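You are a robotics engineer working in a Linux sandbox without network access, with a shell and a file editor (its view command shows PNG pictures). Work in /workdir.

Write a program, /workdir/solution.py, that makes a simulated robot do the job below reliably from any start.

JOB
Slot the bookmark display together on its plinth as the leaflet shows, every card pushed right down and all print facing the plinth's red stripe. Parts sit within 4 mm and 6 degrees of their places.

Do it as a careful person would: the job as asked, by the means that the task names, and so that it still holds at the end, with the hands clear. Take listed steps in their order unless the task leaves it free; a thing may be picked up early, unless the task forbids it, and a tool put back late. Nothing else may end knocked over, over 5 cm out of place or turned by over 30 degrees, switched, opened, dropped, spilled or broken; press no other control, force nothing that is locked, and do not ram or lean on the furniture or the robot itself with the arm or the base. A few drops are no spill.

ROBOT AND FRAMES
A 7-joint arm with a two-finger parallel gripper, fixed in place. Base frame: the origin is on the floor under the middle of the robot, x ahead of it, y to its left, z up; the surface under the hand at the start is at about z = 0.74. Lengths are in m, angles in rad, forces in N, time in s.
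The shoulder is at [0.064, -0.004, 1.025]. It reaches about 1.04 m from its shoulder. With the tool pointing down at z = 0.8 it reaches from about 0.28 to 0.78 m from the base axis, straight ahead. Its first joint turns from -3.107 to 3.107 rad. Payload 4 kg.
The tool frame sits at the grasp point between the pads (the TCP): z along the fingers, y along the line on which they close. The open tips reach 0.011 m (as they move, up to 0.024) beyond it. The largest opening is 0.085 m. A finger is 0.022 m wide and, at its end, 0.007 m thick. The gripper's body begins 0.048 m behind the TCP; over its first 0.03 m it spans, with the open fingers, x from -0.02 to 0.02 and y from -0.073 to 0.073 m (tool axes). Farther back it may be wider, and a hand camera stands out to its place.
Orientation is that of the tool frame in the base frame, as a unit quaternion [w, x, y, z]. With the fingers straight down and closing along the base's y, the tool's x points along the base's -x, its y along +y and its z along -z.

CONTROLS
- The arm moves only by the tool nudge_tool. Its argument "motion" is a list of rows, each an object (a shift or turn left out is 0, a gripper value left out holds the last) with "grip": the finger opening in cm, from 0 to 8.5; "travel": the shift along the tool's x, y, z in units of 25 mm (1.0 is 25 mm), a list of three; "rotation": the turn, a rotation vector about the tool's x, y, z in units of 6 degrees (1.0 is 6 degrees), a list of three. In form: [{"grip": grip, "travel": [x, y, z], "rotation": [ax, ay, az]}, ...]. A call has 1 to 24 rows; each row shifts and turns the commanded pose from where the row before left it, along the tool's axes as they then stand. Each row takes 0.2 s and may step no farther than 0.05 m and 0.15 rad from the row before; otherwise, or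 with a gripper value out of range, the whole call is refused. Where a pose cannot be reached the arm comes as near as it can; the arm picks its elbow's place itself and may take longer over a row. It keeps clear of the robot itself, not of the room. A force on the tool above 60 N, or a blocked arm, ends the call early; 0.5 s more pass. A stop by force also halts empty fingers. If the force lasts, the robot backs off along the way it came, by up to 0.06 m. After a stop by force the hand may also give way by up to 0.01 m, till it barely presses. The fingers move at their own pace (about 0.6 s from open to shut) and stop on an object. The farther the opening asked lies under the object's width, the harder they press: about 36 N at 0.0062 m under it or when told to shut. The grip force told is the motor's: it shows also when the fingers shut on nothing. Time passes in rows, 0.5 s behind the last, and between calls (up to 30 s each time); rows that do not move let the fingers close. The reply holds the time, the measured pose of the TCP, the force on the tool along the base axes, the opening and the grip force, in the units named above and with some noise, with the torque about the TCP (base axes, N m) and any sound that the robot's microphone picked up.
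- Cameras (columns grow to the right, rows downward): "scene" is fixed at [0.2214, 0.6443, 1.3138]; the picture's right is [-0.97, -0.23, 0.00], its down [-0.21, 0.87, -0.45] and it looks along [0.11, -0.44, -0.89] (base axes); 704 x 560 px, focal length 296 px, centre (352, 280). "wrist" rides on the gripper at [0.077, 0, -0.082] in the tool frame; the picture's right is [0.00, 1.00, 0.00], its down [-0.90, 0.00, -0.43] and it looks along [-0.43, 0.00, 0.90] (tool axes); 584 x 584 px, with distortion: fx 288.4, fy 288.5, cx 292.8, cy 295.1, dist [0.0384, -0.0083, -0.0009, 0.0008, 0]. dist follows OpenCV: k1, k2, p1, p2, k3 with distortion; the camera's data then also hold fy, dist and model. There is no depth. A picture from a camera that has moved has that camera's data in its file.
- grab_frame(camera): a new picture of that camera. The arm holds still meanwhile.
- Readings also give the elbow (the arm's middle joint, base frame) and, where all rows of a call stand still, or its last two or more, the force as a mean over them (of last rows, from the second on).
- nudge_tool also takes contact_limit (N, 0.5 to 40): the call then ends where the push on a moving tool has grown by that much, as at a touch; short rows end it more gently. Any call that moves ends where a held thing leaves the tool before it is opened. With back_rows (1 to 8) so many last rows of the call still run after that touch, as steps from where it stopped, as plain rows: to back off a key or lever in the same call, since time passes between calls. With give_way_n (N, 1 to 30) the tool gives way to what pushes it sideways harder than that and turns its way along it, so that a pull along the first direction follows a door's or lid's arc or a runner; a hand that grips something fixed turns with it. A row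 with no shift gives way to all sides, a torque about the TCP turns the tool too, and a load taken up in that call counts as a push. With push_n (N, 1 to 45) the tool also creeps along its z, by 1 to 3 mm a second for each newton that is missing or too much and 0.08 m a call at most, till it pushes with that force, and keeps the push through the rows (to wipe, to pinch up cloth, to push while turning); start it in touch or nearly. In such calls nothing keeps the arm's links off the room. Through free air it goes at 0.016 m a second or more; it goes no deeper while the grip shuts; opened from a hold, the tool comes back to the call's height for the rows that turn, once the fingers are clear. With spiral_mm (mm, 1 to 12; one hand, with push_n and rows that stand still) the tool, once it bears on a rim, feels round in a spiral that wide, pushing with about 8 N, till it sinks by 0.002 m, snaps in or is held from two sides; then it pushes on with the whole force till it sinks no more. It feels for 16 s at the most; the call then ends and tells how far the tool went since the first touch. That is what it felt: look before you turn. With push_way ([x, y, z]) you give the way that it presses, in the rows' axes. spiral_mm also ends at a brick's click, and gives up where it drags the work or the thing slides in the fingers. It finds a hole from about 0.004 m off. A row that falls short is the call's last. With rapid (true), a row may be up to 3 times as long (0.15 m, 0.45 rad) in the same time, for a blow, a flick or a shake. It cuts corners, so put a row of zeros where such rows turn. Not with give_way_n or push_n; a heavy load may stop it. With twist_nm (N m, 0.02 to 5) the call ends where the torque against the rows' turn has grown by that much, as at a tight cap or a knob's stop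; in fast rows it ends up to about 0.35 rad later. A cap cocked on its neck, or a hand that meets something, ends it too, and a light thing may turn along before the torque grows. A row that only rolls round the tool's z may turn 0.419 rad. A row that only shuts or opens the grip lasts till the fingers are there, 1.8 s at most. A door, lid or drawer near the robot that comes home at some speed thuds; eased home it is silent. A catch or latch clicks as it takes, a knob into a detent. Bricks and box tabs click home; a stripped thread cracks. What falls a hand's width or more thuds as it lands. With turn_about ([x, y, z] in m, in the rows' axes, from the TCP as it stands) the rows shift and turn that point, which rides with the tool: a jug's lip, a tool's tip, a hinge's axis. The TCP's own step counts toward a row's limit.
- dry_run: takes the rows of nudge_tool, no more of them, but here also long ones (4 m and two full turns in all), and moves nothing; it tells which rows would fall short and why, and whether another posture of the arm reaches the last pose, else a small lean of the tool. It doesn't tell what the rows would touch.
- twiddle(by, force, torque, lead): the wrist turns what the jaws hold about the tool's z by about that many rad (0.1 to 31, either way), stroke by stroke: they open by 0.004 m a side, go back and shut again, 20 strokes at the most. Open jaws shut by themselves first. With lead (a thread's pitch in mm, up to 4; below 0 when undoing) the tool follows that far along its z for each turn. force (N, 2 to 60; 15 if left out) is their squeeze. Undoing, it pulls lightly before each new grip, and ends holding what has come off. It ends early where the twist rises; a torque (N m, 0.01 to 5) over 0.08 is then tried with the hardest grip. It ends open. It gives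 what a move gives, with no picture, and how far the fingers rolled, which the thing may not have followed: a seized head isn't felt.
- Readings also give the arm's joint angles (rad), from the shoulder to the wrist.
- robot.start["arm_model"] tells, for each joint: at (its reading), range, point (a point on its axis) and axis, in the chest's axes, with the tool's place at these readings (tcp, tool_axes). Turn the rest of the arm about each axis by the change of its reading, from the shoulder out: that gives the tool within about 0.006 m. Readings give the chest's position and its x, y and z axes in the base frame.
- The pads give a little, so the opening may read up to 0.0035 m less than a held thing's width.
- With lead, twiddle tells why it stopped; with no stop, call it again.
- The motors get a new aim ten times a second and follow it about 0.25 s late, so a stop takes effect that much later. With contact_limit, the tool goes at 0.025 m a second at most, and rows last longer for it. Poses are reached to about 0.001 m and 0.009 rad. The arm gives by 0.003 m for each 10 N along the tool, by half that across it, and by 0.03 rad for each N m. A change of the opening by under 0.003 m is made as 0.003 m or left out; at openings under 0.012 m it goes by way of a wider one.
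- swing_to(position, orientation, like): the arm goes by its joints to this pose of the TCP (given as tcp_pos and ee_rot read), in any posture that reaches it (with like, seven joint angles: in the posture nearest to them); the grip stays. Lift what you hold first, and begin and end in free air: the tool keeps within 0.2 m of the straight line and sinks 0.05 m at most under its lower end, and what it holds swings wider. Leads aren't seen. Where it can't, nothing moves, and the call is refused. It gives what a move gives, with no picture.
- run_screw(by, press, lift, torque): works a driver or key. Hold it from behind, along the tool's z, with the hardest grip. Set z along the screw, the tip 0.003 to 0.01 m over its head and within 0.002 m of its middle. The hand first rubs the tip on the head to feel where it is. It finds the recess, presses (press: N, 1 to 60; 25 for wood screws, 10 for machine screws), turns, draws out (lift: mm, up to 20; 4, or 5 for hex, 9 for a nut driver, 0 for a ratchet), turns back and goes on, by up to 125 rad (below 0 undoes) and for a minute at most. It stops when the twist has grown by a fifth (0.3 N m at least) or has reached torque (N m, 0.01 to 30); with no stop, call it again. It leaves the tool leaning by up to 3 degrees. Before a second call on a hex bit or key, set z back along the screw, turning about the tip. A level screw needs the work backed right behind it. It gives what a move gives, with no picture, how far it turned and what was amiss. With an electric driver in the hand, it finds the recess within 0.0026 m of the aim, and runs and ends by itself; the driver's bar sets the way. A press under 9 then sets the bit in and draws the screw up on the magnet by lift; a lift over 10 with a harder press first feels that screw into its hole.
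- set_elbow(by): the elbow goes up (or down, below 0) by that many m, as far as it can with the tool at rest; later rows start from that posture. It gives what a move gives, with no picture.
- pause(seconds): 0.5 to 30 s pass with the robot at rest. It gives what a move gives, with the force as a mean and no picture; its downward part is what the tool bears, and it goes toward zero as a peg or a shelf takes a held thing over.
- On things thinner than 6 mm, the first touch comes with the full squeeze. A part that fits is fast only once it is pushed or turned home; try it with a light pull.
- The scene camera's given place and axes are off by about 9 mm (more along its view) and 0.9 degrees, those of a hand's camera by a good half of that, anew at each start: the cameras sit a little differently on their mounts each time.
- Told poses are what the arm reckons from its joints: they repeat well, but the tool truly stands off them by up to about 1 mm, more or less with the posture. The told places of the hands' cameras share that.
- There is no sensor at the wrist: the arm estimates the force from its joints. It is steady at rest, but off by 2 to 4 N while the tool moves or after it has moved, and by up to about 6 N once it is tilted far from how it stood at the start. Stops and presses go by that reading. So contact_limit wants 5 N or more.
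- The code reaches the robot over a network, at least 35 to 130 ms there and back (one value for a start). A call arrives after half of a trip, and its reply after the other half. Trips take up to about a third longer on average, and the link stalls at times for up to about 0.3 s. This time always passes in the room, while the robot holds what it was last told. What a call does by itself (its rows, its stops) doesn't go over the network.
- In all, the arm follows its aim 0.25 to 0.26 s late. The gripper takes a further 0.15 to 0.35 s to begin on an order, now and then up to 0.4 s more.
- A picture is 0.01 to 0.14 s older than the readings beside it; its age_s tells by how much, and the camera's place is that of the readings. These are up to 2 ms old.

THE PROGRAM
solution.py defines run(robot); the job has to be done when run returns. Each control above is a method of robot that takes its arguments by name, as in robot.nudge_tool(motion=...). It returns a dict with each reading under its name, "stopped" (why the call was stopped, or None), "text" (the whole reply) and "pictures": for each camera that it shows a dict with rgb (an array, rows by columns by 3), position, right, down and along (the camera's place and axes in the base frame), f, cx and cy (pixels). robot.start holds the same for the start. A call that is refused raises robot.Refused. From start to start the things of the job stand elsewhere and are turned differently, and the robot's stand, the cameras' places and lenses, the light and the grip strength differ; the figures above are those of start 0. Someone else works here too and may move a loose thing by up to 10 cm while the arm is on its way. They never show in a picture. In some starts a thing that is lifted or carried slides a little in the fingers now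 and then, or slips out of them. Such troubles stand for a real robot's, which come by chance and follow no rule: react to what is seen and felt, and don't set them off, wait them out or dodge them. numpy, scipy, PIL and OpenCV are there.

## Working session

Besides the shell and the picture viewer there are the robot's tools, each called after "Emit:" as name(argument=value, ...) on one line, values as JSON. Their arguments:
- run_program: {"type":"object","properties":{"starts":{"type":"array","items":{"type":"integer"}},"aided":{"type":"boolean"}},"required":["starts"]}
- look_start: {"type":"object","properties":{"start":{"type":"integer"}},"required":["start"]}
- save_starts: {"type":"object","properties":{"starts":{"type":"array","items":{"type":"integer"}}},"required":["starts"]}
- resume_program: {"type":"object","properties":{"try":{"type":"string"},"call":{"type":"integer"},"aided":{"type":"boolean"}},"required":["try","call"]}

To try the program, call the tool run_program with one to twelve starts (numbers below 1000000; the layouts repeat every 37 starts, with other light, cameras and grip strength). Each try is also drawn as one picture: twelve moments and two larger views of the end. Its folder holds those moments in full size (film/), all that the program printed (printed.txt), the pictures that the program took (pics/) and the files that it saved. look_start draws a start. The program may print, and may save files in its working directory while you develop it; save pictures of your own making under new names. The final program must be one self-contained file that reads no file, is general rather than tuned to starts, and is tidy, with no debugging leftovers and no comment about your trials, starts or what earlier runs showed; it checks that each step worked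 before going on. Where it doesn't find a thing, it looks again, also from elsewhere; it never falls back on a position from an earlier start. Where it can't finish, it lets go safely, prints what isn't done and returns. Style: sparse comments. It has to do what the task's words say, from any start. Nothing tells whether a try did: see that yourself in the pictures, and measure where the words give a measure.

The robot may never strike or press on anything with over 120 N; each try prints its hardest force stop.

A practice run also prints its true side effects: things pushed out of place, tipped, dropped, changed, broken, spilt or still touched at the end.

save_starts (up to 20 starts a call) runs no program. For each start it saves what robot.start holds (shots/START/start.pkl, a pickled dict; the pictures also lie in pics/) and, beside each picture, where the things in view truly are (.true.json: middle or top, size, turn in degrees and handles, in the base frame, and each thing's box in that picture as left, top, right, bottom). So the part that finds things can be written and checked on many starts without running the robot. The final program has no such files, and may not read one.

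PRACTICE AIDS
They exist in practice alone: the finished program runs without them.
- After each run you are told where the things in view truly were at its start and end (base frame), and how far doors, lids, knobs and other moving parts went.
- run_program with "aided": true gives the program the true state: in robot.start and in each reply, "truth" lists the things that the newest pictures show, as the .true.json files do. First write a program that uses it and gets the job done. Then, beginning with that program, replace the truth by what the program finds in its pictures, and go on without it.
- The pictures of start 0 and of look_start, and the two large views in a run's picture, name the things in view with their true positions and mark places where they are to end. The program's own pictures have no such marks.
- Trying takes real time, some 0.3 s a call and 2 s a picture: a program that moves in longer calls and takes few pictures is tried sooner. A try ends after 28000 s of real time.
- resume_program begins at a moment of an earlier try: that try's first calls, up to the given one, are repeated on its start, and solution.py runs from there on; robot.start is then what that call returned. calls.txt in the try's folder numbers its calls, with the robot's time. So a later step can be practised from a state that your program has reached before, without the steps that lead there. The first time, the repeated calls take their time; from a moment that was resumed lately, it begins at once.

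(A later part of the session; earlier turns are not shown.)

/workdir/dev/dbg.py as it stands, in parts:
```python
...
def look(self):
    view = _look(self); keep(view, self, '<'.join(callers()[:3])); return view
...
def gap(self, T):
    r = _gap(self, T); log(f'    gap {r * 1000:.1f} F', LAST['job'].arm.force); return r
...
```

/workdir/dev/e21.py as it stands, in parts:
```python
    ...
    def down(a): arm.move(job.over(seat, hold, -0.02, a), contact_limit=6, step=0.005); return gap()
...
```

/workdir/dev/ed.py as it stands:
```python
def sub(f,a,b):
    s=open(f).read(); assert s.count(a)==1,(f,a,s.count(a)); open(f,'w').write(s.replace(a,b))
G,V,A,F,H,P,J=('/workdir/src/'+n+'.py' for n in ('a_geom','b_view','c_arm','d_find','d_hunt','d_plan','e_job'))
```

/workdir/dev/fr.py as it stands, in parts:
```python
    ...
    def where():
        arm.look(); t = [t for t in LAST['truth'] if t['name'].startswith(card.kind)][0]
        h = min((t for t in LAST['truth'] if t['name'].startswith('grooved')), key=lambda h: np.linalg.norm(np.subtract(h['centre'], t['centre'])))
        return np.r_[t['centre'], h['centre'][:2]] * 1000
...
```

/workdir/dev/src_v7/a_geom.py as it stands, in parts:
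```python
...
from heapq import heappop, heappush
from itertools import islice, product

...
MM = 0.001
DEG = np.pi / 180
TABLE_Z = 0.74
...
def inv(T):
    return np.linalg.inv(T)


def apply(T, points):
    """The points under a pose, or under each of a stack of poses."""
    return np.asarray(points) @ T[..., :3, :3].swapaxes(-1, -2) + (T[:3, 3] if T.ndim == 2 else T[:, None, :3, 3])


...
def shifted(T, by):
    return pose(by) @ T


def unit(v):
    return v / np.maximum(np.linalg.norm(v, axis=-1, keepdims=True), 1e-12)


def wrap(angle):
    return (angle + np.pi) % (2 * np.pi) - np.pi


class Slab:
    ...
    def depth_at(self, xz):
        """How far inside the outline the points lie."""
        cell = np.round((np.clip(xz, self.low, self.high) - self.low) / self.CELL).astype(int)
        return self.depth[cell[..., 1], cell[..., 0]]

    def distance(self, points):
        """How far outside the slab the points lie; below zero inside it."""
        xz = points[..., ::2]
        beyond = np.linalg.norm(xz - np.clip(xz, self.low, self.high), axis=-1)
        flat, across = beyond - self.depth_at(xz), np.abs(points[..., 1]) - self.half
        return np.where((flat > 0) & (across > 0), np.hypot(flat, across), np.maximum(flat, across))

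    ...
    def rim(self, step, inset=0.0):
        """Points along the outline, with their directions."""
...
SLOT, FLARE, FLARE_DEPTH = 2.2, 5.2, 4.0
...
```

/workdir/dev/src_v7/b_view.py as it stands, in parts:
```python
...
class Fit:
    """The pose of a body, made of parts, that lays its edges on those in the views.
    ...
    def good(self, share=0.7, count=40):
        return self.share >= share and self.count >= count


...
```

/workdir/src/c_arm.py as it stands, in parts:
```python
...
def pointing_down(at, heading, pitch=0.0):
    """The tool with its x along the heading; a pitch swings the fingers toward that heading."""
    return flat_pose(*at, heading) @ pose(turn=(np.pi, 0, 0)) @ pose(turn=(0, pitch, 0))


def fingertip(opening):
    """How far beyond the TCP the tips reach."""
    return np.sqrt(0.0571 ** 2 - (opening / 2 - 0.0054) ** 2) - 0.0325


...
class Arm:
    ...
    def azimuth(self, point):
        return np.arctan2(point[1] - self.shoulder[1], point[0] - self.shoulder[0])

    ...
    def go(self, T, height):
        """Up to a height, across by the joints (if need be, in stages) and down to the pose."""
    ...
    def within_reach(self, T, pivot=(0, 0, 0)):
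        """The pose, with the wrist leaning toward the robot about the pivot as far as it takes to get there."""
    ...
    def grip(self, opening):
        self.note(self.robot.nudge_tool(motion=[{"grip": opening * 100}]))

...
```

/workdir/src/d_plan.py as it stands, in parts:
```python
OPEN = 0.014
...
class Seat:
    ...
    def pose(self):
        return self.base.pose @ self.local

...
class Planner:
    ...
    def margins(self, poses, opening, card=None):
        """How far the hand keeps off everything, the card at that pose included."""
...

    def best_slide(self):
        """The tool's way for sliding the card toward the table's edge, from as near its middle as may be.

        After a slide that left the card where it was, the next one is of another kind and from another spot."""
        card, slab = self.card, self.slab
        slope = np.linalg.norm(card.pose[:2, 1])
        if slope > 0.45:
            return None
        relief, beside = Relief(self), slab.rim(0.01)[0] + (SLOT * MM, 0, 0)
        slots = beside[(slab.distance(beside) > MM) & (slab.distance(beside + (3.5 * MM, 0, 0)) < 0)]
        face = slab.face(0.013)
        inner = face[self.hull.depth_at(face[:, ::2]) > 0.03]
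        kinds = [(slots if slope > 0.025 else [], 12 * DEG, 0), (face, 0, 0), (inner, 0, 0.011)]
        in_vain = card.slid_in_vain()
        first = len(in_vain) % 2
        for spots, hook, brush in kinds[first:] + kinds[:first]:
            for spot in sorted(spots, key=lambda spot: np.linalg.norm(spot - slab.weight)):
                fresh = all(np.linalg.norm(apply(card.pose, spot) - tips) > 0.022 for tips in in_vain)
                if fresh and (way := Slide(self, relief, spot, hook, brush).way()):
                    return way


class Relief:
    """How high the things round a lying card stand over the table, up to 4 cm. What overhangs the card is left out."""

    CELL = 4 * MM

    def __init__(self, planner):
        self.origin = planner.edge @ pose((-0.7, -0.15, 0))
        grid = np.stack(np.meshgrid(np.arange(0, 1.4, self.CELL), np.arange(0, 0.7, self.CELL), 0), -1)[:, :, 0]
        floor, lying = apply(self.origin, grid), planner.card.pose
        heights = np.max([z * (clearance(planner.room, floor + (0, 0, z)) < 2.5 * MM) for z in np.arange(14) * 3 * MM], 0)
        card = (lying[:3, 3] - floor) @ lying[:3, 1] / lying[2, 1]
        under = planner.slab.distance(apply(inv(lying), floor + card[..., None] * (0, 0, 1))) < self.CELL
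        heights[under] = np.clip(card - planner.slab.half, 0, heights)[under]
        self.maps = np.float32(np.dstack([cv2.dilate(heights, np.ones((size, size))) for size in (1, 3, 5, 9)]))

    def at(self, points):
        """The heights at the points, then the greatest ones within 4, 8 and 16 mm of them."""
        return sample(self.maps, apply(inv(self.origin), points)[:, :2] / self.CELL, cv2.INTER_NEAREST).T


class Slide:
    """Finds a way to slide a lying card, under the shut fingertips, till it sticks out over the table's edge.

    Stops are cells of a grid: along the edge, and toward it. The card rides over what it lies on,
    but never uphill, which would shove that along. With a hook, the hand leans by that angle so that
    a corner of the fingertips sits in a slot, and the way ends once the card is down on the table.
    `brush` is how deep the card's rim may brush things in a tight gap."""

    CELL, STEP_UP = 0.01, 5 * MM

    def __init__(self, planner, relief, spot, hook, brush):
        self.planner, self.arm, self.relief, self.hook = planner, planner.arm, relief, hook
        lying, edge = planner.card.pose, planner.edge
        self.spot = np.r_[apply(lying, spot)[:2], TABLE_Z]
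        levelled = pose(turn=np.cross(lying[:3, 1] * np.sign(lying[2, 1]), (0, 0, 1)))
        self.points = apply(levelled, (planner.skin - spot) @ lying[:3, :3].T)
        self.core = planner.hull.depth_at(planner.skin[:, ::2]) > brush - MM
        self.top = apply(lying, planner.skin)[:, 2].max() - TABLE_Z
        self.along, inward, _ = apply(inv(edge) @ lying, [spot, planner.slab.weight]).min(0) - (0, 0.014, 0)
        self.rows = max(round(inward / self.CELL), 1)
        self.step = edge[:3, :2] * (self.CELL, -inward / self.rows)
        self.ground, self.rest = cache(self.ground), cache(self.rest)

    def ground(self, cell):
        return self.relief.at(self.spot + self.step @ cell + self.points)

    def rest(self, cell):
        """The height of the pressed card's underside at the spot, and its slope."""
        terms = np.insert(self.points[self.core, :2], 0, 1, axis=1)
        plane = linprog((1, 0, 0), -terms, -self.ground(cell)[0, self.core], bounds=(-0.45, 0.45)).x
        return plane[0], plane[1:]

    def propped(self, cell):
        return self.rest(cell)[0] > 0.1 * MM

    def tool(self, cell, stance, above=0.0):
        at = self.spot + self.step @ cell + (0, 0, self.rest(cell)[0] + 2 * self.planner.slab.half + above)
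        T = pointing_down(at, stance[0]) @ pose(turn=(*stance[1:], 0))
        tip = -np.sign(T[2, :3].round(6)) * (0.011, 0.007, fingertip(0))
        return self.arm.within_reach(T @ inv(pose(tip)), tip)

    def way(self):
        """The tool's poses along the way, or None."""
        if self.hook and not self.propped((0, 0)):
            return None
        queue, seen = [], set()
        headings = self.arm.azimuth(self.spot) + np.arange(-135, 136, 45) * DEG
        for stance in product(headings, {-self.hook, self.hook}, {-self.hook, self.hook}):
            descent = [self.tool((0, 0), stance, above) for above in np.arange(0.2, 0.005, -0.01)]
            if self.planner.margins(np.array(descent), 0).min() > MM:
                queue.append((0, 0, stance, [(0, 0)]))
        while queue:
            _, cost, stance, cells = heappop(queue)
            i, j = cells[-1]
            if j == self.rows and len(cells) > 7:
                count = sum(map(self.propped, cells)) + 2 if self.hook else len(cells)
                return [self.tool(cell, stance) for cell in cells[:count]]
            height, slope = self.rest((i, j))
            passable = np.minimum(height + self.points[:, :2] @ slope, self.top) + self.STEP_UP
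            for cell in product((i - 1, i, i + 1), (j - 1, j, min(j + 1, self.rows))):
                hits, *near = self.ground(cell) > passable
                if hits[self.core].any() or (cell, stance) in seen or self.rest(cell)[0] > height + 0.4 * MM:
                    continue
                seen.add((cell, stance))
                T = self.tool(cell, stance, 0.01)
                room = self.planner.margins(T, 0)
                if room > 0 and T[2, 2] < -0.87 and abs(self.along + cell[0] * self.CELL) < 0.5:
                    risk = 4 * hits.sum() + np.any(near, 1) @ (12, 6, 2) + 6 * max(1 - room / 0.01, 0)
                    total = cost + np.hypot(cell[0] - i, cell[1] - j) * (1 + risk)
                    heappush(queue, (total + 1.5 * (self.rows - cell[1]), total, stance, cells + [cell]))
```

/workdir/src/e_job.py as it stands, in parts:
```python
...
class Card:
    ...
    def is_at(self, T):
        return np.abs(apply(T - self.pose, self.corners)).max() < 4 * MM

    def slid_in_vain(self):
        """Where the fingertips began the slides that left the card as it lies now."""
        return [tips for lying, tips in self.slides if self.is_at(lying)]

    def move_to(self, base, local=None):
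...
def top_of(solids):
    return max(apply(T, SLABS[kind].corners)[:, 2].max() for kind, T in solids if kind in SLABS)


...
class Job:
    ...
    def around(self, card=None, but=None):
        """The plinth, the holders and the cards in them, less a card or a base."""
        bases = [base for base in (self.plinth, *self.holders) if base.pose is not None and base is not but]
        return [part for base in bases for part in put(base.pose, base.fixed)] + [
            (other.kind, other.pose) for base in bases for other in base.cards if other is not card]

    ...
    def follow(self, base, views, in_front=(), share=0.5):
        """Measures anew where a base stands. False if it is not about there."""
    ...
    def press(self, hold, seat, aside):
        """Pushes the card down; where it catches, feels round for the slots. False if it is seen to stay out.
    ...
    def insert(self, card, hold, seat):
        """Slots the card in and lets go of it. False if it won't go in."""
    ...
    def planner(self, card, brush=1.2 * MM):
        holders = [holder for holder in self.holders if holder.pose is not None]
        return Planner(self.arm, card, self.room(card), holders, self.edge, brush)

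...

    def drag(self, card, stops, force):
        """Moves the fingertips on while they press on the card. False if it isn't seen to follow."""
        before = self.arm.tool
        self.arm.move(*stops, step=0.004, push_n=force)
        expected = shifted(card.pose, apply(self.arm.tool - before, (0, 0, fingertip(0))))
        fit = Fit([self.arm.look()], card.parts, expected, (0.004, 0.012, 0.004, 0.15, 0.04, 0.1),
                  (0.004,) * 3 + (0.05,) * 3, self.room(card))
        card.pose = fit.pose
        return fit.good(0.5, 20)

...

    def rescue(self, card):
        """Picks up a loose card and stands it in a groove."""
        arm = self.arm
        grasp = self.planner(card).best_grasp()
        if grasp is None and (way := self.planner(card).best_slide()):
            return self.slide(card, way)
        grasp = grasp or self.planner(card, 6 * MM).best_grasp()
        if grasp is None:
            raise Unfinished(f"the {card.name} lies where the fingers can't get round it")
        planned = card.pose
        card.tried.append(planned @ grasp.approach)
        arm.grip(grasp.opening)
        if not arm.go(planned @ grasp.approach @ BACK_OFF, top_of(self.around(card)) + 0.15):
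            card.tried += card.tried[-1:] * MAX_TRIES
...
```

```bash
cd /workdir && cp -r src dev/src_v8 && python3 - <<'E'
exec(open('dev/ed.py').read())
s=open(P).read()
a=s.index('    def best_slide(self):'); b=s.index('class Relief:')
s=s[:a]+'''    def best_slide(self):
        """A way to slide the card toward the table's edge: by its rim, or else from as near its middle as may be.

        After a slide that left the card where it was, the next one is of another kind and from another spot."""
        card, slab = self.card, self.slab
        slope = np.linalg.norm(card.pose[:2, 1])
        if slope > 0.45:
            return None
        relief, beside = Relief(self), slab.rim(0.01)[0] + (SLOT * MM, 0, 0)
        slots = beside[(slab.distance(beside) > MM) & (slab.distance(beside + (3.5 * MM, 0, 0)) < 0)]
        face = slab.face(0.013)
        inner = face[self.hull.depth_at(face[:, ::2]) > 0.03]
        options = [(Push, [slab.weight], 0), (Hook, slots if slope > 0.025 else [], 0), (Slide, face, 0),
                   (Slide, inner, 0.011), (Push, [slab.weight], 0.011)]
        failed = [type(slide) for slide in card.slid_in_vain()]
        for kind, spots, brush in sorted(options, key=lambda option: failed.count(option[0])):
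            for spot in sorted(spots, key=lambda spot: np.linalg.norm(spot - slab.weight)):
                slide = kind(self, relief, spot, brush)
                if slide.stops:
                    return slide


'''+s[b:]
a=s.index('class Slide:')
s=s[:a]+'''class Slide:
    """A way to slide a lying card, under the shut fingertips, till it sticks out over the table's edge.

    The card goes by the cells of a grid: along the edge, and toward it. It rides over what it lies on,
    but never uphill, which would shove that along. `brush` is how deep its rim may brush things in a tight gap.
    A stance is the hand's heading and lean. `stops` are the tool's poses on the way, if there is one."""

    CELL, STEP_UP, LEAN = 0.01, 5 * MM, 0.0
    MOVES = [move for move in product((-1, 0, 1), repeat=2) if any(move)]

    def __init__(self, planner, relief, spot, brush):
        self.planner, self.arm, self.relief = planner, planner.arm, relief
        self.lying = lying = planner.card.pose
        self.spot = np.r_[apply(lying, spot)[:2], TABLE_Z]
        levelled = pose(turn=np.cross(lying[:3, 1] * np.sign(lying[2, 1]), (0, 0, 1)))
        self.points = apply(levelled, (planner.skin - spot) @ lying[:3, :3].T)
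        self.core = planner.hull.depth_at(planner.skin[:, ::2]) > brush - MM
        self.heights = apply(lying, planner.skin)[:, 2] - TABLE_Z
        self.along, inward, _ = apply(inv(planner.edge) @ lying, [spot, planner.slab.weight]).min(0) - (0, 0.014, 0)
        self.rows = max(round(inward / self.CELL), 0)
        self.step = planner.edge[:3, :2] * (self.CELL, -inward / self.rows if self.rows else -self.CELL)
        self.ground, self.rest, self.risk, self.room = map(cache, (self.ground, self.rest, self.risk, self.room))
        way = self.way()
        self.stops = way and [self.tool(*stop) for stop in self.part(way)]

    @property
    def start(self):
        """The pose at which the hand comes down."""
        return self.stops[0]

    @property
    def manner(self):
        """How hard to press. A card that lies wholly on the plinth or a holder gets less, or that would come along."""
        perched = self.heights.min() > 5 * MM
        return dict(push_n=min(4 + 2 * len(self.planner.card.slid_in_vain()), 10) if perched else 10)

    def stances(self):
        leans = {-self.LEAN, self.LEAN}
        return product(self.arm.azimuth(self.spot) + np.arange(-135, 136, 45) * DEG, leans, leans)

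    def moves(self, cell, stance):
        """The steps that the hand can make the card take from a cell, each with its stance."""
        return [(move, stance) for move in self.MOVES]

    def part(self, way):
        """As much of the way as is taken in one go."""
        return way

    def tips(self, cell, stance):
        return self.spot + self.step @ cell + (0, 0, self.rest(cell)[0] + 2 * self.planner.slab.half)

    def tool(self, cell, stance, above=0.0):
        T = pointing_down(self.tips(cell, stance) + (0, 0, above), stance[0]) @ pose(turn=(*stance[1:3], 0))
        tip = -np.sign(T[2, :3].round(6)) * (0.011, 0.007, fingertip(0))
        return self.arm.within_reach(T @ inv(pose(tip)), tip)

    def ground(self, cell):
        return self.relief.at(self.spot + self.step @ cell + self.points)

    def rest(self, cell):
        """The height of the card's underside at the spot where it is weighed down, and its slope."""
        ground = self.ground(cell)[0, self.core]
        if not ground.any():
            return 0.0, np.zeros(2)
        terms = np.insert(self.points[self.core, :2], 0, 1, axis=1)
        plane = linprog((1, 0, 0), -terms, -ground, bounds=(-0.45, 0.45)).x
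        return plane[0], plane[1:]

    def risk(self, before, cell):
        """How near the card comes to shoving something in one step."""
        height, slope = self.rest(before)
        hits, *near = self.ground(cell) > np.minimum(height + self.points[:, :2] @ slope, self.heights.max()) + self.STEP_UP
        off_table = cell[1] > self.rows or cell[1] < -15 or abs(self.along + cell[0] * self.CELL) > 0.5
        if off_table or hits[self.core].any() or self.rest(cell)[0] > height + 0.4 * MM:
            return np.inf
        return 4 * hits.sum() + np.any(near, 1) @ (12, 6, 2)

    def room(self, cell, stance):
        T = self.tool(cell, stance, 0.01)
        return self.planner.margins(T, 0) if T[2, 2] < -0.87 else 0

    def can_begin(self, stance):
        descent = np.array([self.tool((0, 0), stance, above) for above in np.arange(0, 0.2, 0.01)])
        fresh = all(np.linalg.norm((descent[0] - slide.stops[0])[:3, 3]) > 0.022 for slide in self.planner.card.slid_in_vain())
        return fresh and self.planner.margins(descent[1:], 0).min() > MM

    def way(self):
        """The cheapest chain of cells and stances, or None."""
        queue, done = [(0, 0, [((0, 0), stance)]) for stance in sorted(filter(self.can_begin, self.stances()))], set()
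        while queue:
            _, cost, way = heappop(queue)
            (i, j), last = way[-1]
            if j == self.rows and (j or abs(i) > 6):
                return way
            if way[-1] in done:
                continue
            done.add(way[-1])
            for move, stance in self.moves((i, j), last):
                cell, anew = (i + move[0], j + move[1]), stance != last
                if (cell, stance) in done or (anew and len(way) == 1) or self.risk((i, j), cell) == np.inf:
                    continue
                room = min(self.room((i, j), stance), self.room(cell, stance))
                if room > 0:
                    total = cost + 25 * anew + np.hypot(*move) * (1 + self.risk((i, j), cell) + 6 * max(1 - room / 0.01, 0))
                    heappush(queue, (total + 1.5 * (self.rows - cell[1]), total, way + [(cell, stance)]))


class Hook(Slide):
    """Draws a leaning card down to the table, with a corner of the fingertips in one of its slots."""

    LEAN = 12 * DEG

    def stances(self):
        return super().stances() if self.rest((0, 0))[0] > 0.1 * MM else []

    def part(self, way):
        return way[:sum(self.rest(cell)[0] > 0.1 * MM for cell, _ in way) + 2]


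class Push(Slide):
    """Pushes the card with the flat of the fingertips on its rim, in line with its centre of mass.

    A stance is good for one direction, which it ends with; so the way is taken one straight leg at a time."""

    manner = dict(contact_limit=8)

    @property
    def start(self):
        return shifted(self.stops[0], 6 * MM * unit((self.stops[0] - self.stops[1])[:3, 3] * (1, 1, 0)))

    @cached_property
    def offsets(self):
        """Where the fingertips are from the card's centre of mass, by stance."""
        slab, turn, found = self.planner.slab, self.lying[:3, :3], {}
        points, ways = map(np.vstack, zip(slab.rim(2 * MM), self.planner.hull.rim(2 * MM)))
        inward = np.cross(ways, (0, 1, 0))
        flush = np.all([depth * slab.distance(points + (along * ways + depth * inward) * MM) < 0
                        for along, depth in ((-9, 1), (9, 1), (-13, -1), (13, -1))], 0)
        for move in self.MOVES:
            ahead = unit(self.step @ move @ turn * (1, 0, 1))
            miss = np.where(flush & (inward @ ahead > 0.92), np.abs(np.cross(slab.weight - points, ahead)[:, 1]), np.inf)
            i = miss.argmin()
            for x, y, _ in (turn @ ways[i], -turn @ ways[i]):
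                if miss[i] < 5 * MM and abs(wrap(np.arctan2(y, x) - self.arm.azimuth(self.spot))) < 135 * DEG:
                    found[np.arctan2(y, x), 0, 0, move] = turn @ (points[i] - 7 * MM * inward[i] - slab.weight) * (1, 1, 0)
        return found

    def stances(self):
        return self.offsets

    def moves(self, cell, stance):
        height, slope = self.rest(cell)
        return [(other[-1], other) for other, offset in self.offsets.items()
                if self.tips(cell, other)[2] - TABLE_Z < height + offset[:2] @ slope + 2.5 * MM]

    def part(self, way):
        return list(takewhile(lambda stop: stop[1] == way[0][1], way))

    def tips(self, cell, stance):
        at = self.spot + self.step @ cell + self.offsets[stance]
        return at + (0, 0, self.relief.at([at])[-1, 0] + 1.4 * MM)
'''
open(P,'w').write(s)
sub(G,'from itertools import islice, product','from itertools import islice, product, takewhile')
sub(J,'''        """Where the fingertips began the slides that left the card as it lies now."""
        return [tips for lying, tips in self.slides if self.is_at(lying)]
''','''        """The slides that left the card as it lies now."""
        return [slide for slide in self.slides if self.is_at(slide.lying)]
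''')
s=open(J).read()
a=s.index('    def drag(self'); b=s.index('    def rescue(')
s=s[:a]+'''    def drag(self, card, stops, manner):
        """Moves the fingertips on. False if the card isn't seen to follow."""
        before = self.arm.tool
        moved = self.arm.move(*stops, step=0.004, **manner)
        expected = shifted(card.pose, apply(self.arm.tool - before, (0, 0, fingertip(0))))
        fit = Fit([self.arm.look()], card.parts, expected, (0.004, 0.012, 0.004, 0.15, 0.04, 0.1),
                  (0.004,) * 3 + (0.05,) * 3, self.room(card))
        card.pose = fit.pose
        return moved and fit.good(0.5, 20)

    def slide(self, card, slide):
        """Slides a card that lies flat toward the table's edge, and part way over it."""
        arm, manner = self.arm, slide.manner
        card.slides.append(slide)
        arm.grip(0)
        if arm.go(shifted(slide.start, (0, 0, 0.02)), top_of(self.around(card)) + 0.1):
            arm.move(slide.start, slide.stops[0], contact_limit=6, step=0.004)
            for first in range(1, len(slide.stops), 3):
                if not self.drag(card, slide.stops[first:first + 3], manner):
                    break
            arm.aim = arm.tool
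            arm.move(shifted(arm.aim, (slide.start - slide.stops[0])[:3, 3] + (0, 0, 0.03)))
        arm.grip(OPEN)

'''+s[b:]
open(J,'w').write(s)
sub(J,'''(way := self.planner(card).best_slide()):
            return self.slide(card, way)''','''(slide := self.planner(card).best_slide()):
            return self.slide(card, slide)''')
E
grep -n "Slide\|best_slide\|Relief" dev/dbg.py; grep -n -B2 "drag<" runs/106_start25/log.txt | grep STOP | cut -c1-200 | head -5; grep -n "def draw" -A22 dev/t4*.py dev/t5*.py | head -40
```

```text
dev/t51.py:17:def draw(job,card,way,title):
dev/t51.py-18-    im=np.full((420,640,3),255,np.uint8); E=inv(job.edge)
dev/t51.py-19-    def px(p): q=apply(E,p); return np.int32(np.c_[320+q[:,0]*620,360-q[:,1]*620])
dev/t51.py-20-    cv2.line(im,(0,360),(640,360),(0,0,0))
dev/t51.py-21-    for k,T in job.room(card):
dev/t51.py-22-        if k in SLABS:
dev/t51.py-23-            p=np.vstack([SLABS[k].hull+(0,s*SLABS[k].half,0) for s in(-1,1)]); cv2.polylines(im,[cv2.convexHull(px(apply(T,p)))],True,(90,90,90))
dev/t51.py-24-    cv2.polylines(im,[px(apply(card.pose,card.corners))],True,(0,0,255))
dev/t51.py-25-    if way:
dev/t51.py-26-        tips=np.array([apply(T,(0,0,fingertip(0))) for T in way]); cv2.polylines(im,[px(tips)],False,(255,0,0),2)
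dev/t51.py-27-        cv2.polylines(im,[px(apply(card.pose,card.corners)+tips[-1]-tips[0])],True,(0,160,0))
dev/t51.py-28-    cv2.putText(im,title,(5,410),0,0.6,(0,0,0),2); return im
dev/t51.py-29-if __name__=='__main__':
dev/t51.py-30-    ims=[]
dev/t51.py-31-    for r in sys.argv[1:]:
dev/t51.py-32-        job,card=lost(r); t0=time.time(); way=Slide(job.planner(card)).way(); t1=time.time()-t0
dev/t51.py-33-        ims.append(draw(job,card,way,r)); print(r,card.name,way and len(way),f'{t1:.0f}s',way and max(np.degrees(np.arccos(-T[2,2])) for T in way))
dev/t51.py-34-        if way:
dev/t51.py-35-            n=card.pose[:3,1]*np.sign(card.pose[2,1]); w=apply(card.pose,SLABS[card.kind].weight)
dev/t51.py-36-            card.pose=pose(np.r_[apply(way[-1],(0,0,fingertip(0)))[:2],0.742],np.cross(n,(0,0,1)))@shifted(card.pose,-w)
dev/t51.py-37-            t0=time.time(); g=job.planner(card).best_grasp()
dev/t51.py-38-            print('   grasp',g and (round(g.cost,1),np.degrees(np.arcsin(g.approach[1,2])).round(),job.arm.posture(card.pose@g.approach)),f'{time.time()-t0:.0f}s')
dev/t51.py-39-    show(ims,2)
```

```bash
cd /workdir && cp dev/final_111.py solution.py && wc -l src/*.py && diff <(cat dev/src_v8/*.py) <(cat src/*.py) | head -500
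```

```text
  229 src/a_geom.py
  212 src/b_view.py
  217 src/c_arm.py
  156 src/d_find.py
  105 src/d_hunt.py
  397 src/d_plan.py
  561 src/e_job.py
 1877 total
4c4
< from itertools import islice, product
---
> from itertools import islice, product, takewhile
1115c1115
<         """The tool's way for sliding the card toward the table's edge, from as near its middle as may be.
---
>         """A way to slide the card toward the table's edge: by its rim, or else from as near its middle as may be.
1126,1129c1126,1129
<         kinds = [(slots if slope > 0.025 else [], 12 * DEG, 0), (face, 0, 0), (inner, 0, 0.011)]
<         in_vain = card.slid_in_vain()
<         first = len(in_vain) % 2
<         for spots, hook, brush in kinds[first:] + kinds[:first]:
---
>         options = [(Push, [slab.weight], 0), (Hook, slots if slope > 0.025 else [], 0), (Slide, face, 0),
>                    (Slide, inner, 0.011), (Push, [slab.weight], 0.011)]
>         failed = [type(slide) for slide in card.slid_in_vain()]
>         for kind, spots, brush in sorted(options, key=lambda option: failed.count(option[0])):
1131,1133c1131,1133
<                 fresh = all(np.linalg.norm(apply(card.pose, spot) - tips) > 0.022 for tips in in_vain)
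<                 if fresh and (way := Slide(self, relief, spot, hook, brush).way()):
<                     return way
---
>                 slide = kind(self, relief, spot, brush)
>                 if slide.stops:
>                     return slide
1157c1157
<     """Finds a way to slide a lying card, under the shut fingertips, till it sticks out over the table's edge.
---
>     """A way to slide a lying card, under the shut fingertips, till it sticks out over the table's edge.
1159,1168c1159,1168
<     Stops are cells of a grid: along the edge, and toward it. The card rides over what it lies on,
<     but never uphill, which would shove that along. With a hook, the hand leans by that angle so that
<     a corner of the fingertips sits in a slot, and the way ends once the card is down on the table.
<     `brush` is how deep the card's rim may brush things in a tight gap."""
< 
<     CELL, STEP_UP = 0.01, 5 * MM
< 
<     def __init__(self, planner, relief, spot, hook, brush):
<         self.planner, self.arm, self.relief, self.hook = planner, planner.arm, relief, hook
<         lying, edge = planner.card.pose, planner.edge
---
>     The card goes by the cells of a grid: along the edge, and toward it. It rides over what it lies on,
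>     but never uphill, which would shove that along. `brush` is how deep its rim may brush things in a tight gap.
>     A stance is the hand's heading and lean. `stops` are the tool's poses on the way, if there is one."""
> 
>     CELL, STEP_UP, LEAN = 0.01, 5 * MM, 0.0
>     MOVES = [move for move in product((-1, 0, 1), repeat=2) if any(move)]
> 
>     def __init__(self, planner, relief, spot, brush):
>         self.planner, self.arm, self.relief = planner, planner.arm, relief
>         self.lying = lying = planner.card.pose
1173,1177c1173,1210
<         self.top = apply(lying, planner.skin)[:, 2].max() - TABLE_Z
<         self.along, inward, _ = apply(inv(edge) @ lying, [spot, planner.slab.weight]).min(0) - (0, 0.014, 0)
<         self.rows = max(round(inward / self.CELL), 1)
<         self.step = edge[:3, :2] * (self.CELL, -inward / self.rows)
<         self.ground, self.rest = cache(self.ground), cache(self.rest)
---
>         self.heights = apply(lying, planner.skin)[:, 2] - TABLE_Z
>         self.along, inward, _ = apply(inv(planner.edge) @ lying, [spot, planner.slab.weight]).min(0) - (0, 0.014, 0)
>         self.rows = max(round(inward / self.CELL), 0)
>         self.step = planner.edge[:3, :2] * (self.CELL, -inward / self.rows if self.rows else -self.CELL)
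>         self.ground, self.rest, self.risk, self.room = map(cache, (self.ground, self.rest, self.risk, self.room))
>         way = self.way()
>         self.stops = way and [self.tool(*stop) for stop in self.part(way)]
> 
>     @property
>     def start(self):
>         """The pose at which the hand comes down."""
>         return self.stops[0]
> 
>     @property
>     def manner(self):
>         """How hard to press. A card that lies wholly on the plinth or a holder gets less, or that would come along."""
>         perched = self.heights.min() > 5 * MM
>         return dict(push_n=min(4 + 2 * len(self.planner.card.slid_in_vain()), 10) if perched else 10)
> 
>     def stances(self):
>         leans = {-self.LEAN, self.LEAN}
>         return product(self.arm.azimuth(self.spot) + np.arange(-135, 136, 45) * DEG, leans, leans)
> 
>     def moves(self, cell, stance):
>         """The steps that the hand can make the card take from a cell, each with its stance."""
>         return [(move, stance) for move in self.MOVES]
> 
>     def part(self, way):
>         """As much of the way as is taken in one go."""
>         return way
> 
>     def tips(self, cell, stance):
>         return self.spot + self.step @ cell + (0, 0, self.rest(cell)[0] + 2 * self.planner.slab.half)
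> 
>     def tool(self, cell, stance, above=0.0):
>         T = pointing_down(self.tips(cell, stance) + (0, 0, above), stance[0]) @ pose(turn=(*stance[1:3], 0))
>         tip = -np.sign(T[2, :3].round(6)) * (0.011, 0.007, fingertip(0))
>         return self.arm.within_reach(T @ inv(pose(tip)), tip)
1183c1216,1219
<         """The height of the pressed card's underside at the spot, and its slope."""
---
>         """The height of the card's underside at the spot where it is weighed down, and its slope."""
>         ground = self.ground(cell)[0, self.core]
>         if not ground.any():
>             return 0.0, np.zeros(2)
1185c1221
<         plane = linprog((1, 0, 0), -terms, -self.ground(cell)[0, self.core], bounds=(-0.45, 0.45)).x
---
>         plane = linprog((1, 0, 0), -terms, -ground, bounds=(-0.45, 0.45)).x
1188,1195c1224,1240
<     def propped(self, cell):
<         return self.rest(cell)[0] > 0.1 * MM
< 
<     def tool(self, cell, stance, above=0.0):
<         at = self.spot + self.step @ cell + (0, 0, self.rest(cell)[0] + 2 * self.planner.slab.half + above)
<         T = pointing_down(at, stance[0]) @ pose(turn=(*stance[1:], 0))
<         tip = -np.sign(T[2, :3].round(6)) * (0.011, 0.007, fingertip(0))
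<         return self.arm.within_reach(T @ inv(pose(tip)), tip)
---
>     def risk(self, before, cell):
>         """How near the card comes to shoving something in one step."""
>         height, slope = self.rest(before)
>         hits, *near = self.ground(cell) > np.minimum(height + self.points[:, :2] @ slope, self.heights.max()) + self.STEP_UP
>         off_table = cell[1] > self.rows or cell[1] < -15 or abs(self.along + cell[0] * self.CELL) > 0.5
>         if off_table or hits[self.core].any() or self.rest(cell)[0] > height + 0.4 * MM:
>             return np.inf
>         return 4 * hits.sum() + np.any(near, 1) @ (12, 6, 2)
> 
>     def room(self, cell, stance):
>         T = self.tool(cell, stance, 0.01)
>         return self.planner.margins(T, 0) if T[2, 2] < -0.87 else 0
> 
>     def can_begin(self, stance):
>         descent = np.array([self.tool((0, 0), stance, above) for above in np.arange(0, 0.2, 0.01)])
>         fresh = all(np.linalg.norm((descent[0] - slide.stops[0])[:3, 3]) > 0.022 for slide in self.planner.card.slid_in_vain())
>         return fresh and self.planner.margins(descent[1:], 0).min() > MM
1198,1206c1243,1244
<         """The tool's poses along the way, or None."""
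<         if self.hook and not self.propped((0, 0)):
<             return None
<         queue, seen = [], set()
<         headings = self.arm.azimuth(self.spot) + np.arange(-135, 136, 45) * DEG
<         for stance in product(headings, {-self.hook, self.hook}, {-self.hook, self.hook}):
<             descent = [self.tool((0, 0), stance, above) for above in np.arange(0.2, 0.005, -0.01)]
<             if self.planner.margins(np.array(descent), 0).min() > MM:
<                 queue.append((0, 0, stance, [(0, 0)]))
---
>         """The cheapest chain of cells and stances, or None."""
>         queue, done = [(0, 0, [((0, 0), stance)]) for stance in sorted(filter(self.can_begin, self.stances()))], set()
1208,1217c1246,1255
<             _, cost, stance, cells = heappop(queue)
<             i, j = cells[-1]
<             if j == self.rows and len(cells) > 7:
<                 count = sum(map(self.propped, cells)) + 2 if self.hook else len(cells)
<                 return [self.tool(cell, stance) for cell in cells[:count]]
<             height, slope = self.rest((i, j))
<             passable = np.minimum(height + self.points[:, :2] @ slope, self.top) + self.STEP_UP
<             for cell in product((i - 1, i, i + 1), (j - 1, j, min(j + 1, self.rows))):
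<                 hits, *near = self.ground(cell) > passable
<                 if hits[self.core].any() or (cell, stance) in seen or self.rest(cell)[0] > height + 0.4 * MM:
---
>             _, cost, way = heappop(queue)
>             (i, j), last = way[-1]
>             if j == self.rows and (j or abs(i) > 6):
>                 return way
>             if way[-1] in done:
>                 continue
>             done.add(way[-1])
>             for move, stance in self.moves((i, j), last):
>                 cell, anew = (i + move[0], j + move[1]), stance != last
>                 if (cell, stance) in done or (anew and len(way) == 1) or self.risk((i, j), cell) == np.inf:
1219,1225c1257,1316
<                 seen.add((cell, stance))
<                 T = self.tool(cell, stance, 0.01)
<                 room = self.planner.margins(T, 0)
<                 if room > 0 and T[2, 2] < -0.87 and abs(self.along + cell[0] * self.CELL) < 0.5:
<                     risk = 4 * hits.sum() + np.any(near, 1) @ (12, 6, 2) + 6 * max(1 - room / 0.01, 0)
<                     total = cost + np.hypot(cell[0] - i, cell[1] - j) * (1 + risk)
<                     heappush(queue, (total + 1.5 * (self.rows - cell[1]), total, stance, cells + [cell]))
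---
>                 room = min(self.room((i, j), stance), self.room(cell, stance))
>                 if room > 0:
>                     total = cost + 25 * anew + np.hypot(*move) * (1 + self.risk((i, j), cell) + 6 * max(1 - room / 0.01, 0))
>                     heappush(queue, (total + 1.5 * (self.rows - cell[1]), total, way + [(cell, stance)]))
> 
> 
> class Hook(Slide):
>     """Draws a leaning card down to the table, with a corner of the fingertips in one of its slots."""
> 
>     LEAN = 12 * DEG
> 
>     def stances(self):
>         return super().stances() if self.rest((0, 0))[0] > 0.1 * MM else []
> 
>     def part(self, way):
>         return way[:sum(self.rest(cell)[0] > 0.1 * MM for cell, _ in way) + 2]
> 
> 
> class Push(Slide):
>     """Pushes the card with the flat of the fingertips on its rim, in line with its centre of mass.
> 
>     A stance is good for one direction, which it ends with; so the way is taken one straight leg at a time."""
> 
>     manner = dict(contact_limit=8)
> 
>     @property
>     def start(self):
>         return shifted(self.stops[0], 6 * MM * unit((self.stops[0] - self.stops[1])[:3, 3] * (1, 1, 0)))
> 
>     @cached_property
>     def offsets(self):
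>         """Where the fingertips are from the card's centre of mass, by stance."""
>         slab, turn, found = self.planner.slab, self.lying[:3, :3], {}
>         points, ways = map(np.vstack, zip(slab.rim(2 * MM), self.planner.hull.rim(2 * MM)))
>         inward = np.cross(ways, (0, 1, 0))
>         flush = np.all([depth * slab.distance(points + (along * ways + depth * inward) * MM) < 0
>                         for along, depth in ((-9, 1), (9, 1), (-13, -1), (13, -1))], 0)
>         for move in self.MOVES:
>             ahead = unit(self.step @ move @ turn * (1, 0, 1))
>             miss = np.where(flush & (inward @ ahead > 0.92), np.abs(np.cross(slab.weight - points, ahead)[:, 1]), np.inf)
>             i = miss.argmin()
>             for x, y, _ in (turn @ ways[i], -turn @ ways[i]):
>                 if miss[i] < 5 * MM and abs(wrap(np.arctan2(y, x) - self.arm.azimuth(self.spot))) < 135 * DEG:
>                     found[np.arctan2(y, x), 0, 0, move] = turn @ (points[i] - 7 * MM * inward[i] - slab.weight) * (1, 1, 0)
>         return found
> 
>     def stances(self):
>         return self.offsets
> 
>     def moves(self, cell, stance):
>         height, slope = self.rest(cell)
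>         return [(other[-1], other) for other, offset in self.offsets.items()
>                 if self.tips(cell, other)[2] - TABLE_Z < height + offset[:2] @ slope + 2.5 * MM]
> 
>     def part(self, way):
>         return list(takewhile(lambda stop: stop[1] == way[0][1], way))
> 
>     def tips(self, cell, stance):
>         at = self.spot + self.step @ cell + self.offsets[stance]
>         return at + (0, 0, self.relief.at([at])[-1, 0] + 1.4 * MM)
1292,1293c1383,1384
<         """Where the fingertips began the slides that left the card as it lies now."""
<         return [tips for lying, tips in self.slides if self.is_at(lying)]
---
>         """The slides that left the card as it lies now."""
>         return [slide for slide in self.slides if self.is_at(slide.lying)]
1689,1690c1780,1781
<     def drag(self, card, stops, force):
<         """Moves the fingertips on while they press on the card. False if it isn't seen to follow."""
---
>     def drag(self, card, stops, manner):
>         """Moves the fingertips on. False if the card isn't seen to follow."""
1692c1783
<         self.arm.move(*stops, step=0.004, push_n=force)
---
>         moved = self.arm.move(*stops, step=0.004, **manner)
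1697c1788
<         return fit.good(0.5, 20)
---
>         return moved and fit.good(0.5, 20)
1699,1706c1790,1793
<     def slide(self, card, way):
<         """Slides a card that lies flat part way over the table's edge.
< 
<         One that lies wholly on the plinth or a holder is pressed lightly, or that would come along."""
<         arm = self.arm
<         perched = apply(card.pose, card.corners)[:, 2].min() > TABLE_Z + 7 * MM
<         force = min(4 + 2 * len(card.slid_in_vain()), 10) if perched else 10
<         card.slides.append((card.pose, apply(way[0], (0, 0, fingertip(0)))))
---
>     def slide(self, card, slide):
>         """Slides a card that lies flat toward the table's edge, and part way over it."""
>         arm, manner = self.arm, slide.manner
>         card.slides.append(slide)
1708,1711c1795,1798
<         if arm.go(shifted(way[0], (0, 0, 0.02)), top_of(self.around(card)) + 0.1):
<             arm.move(way[0], contact_limit=6, step=0.004)
<             for first in range(1, len(way), 3):
<                 if not self.drag(card, way[first:first + 3], force):
---
>         if arm.go(shifted(slide.start, (0, 0, 0.02)), top_of(self.around(card)) + 0.1):
>             arm.move(slide.start, slide.stops[0], contact_limit=6, step=0.004)
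>             for first in range(1, len(slide.stops), 3):
>                 if not self.drag(card, slide.stops[first:first + 3], manner):
1714c1801
<             arm.move(shifted(arm.aim, (0, 0, 0.03)))
---
>             arm.move(shifted(arm.aim, (slide.start - slide.stops[0])[:3, 3] + (0, 0, 0.03)))
1721,1722c1808,1809
<         if grasp is None and (way := self.planner(card).best_slide()):
<             return self.slide(card, way)
---
>         if grasp is None and (slide := self.planner(card).best_slide()):
>             return self.slide(card, slide)
```

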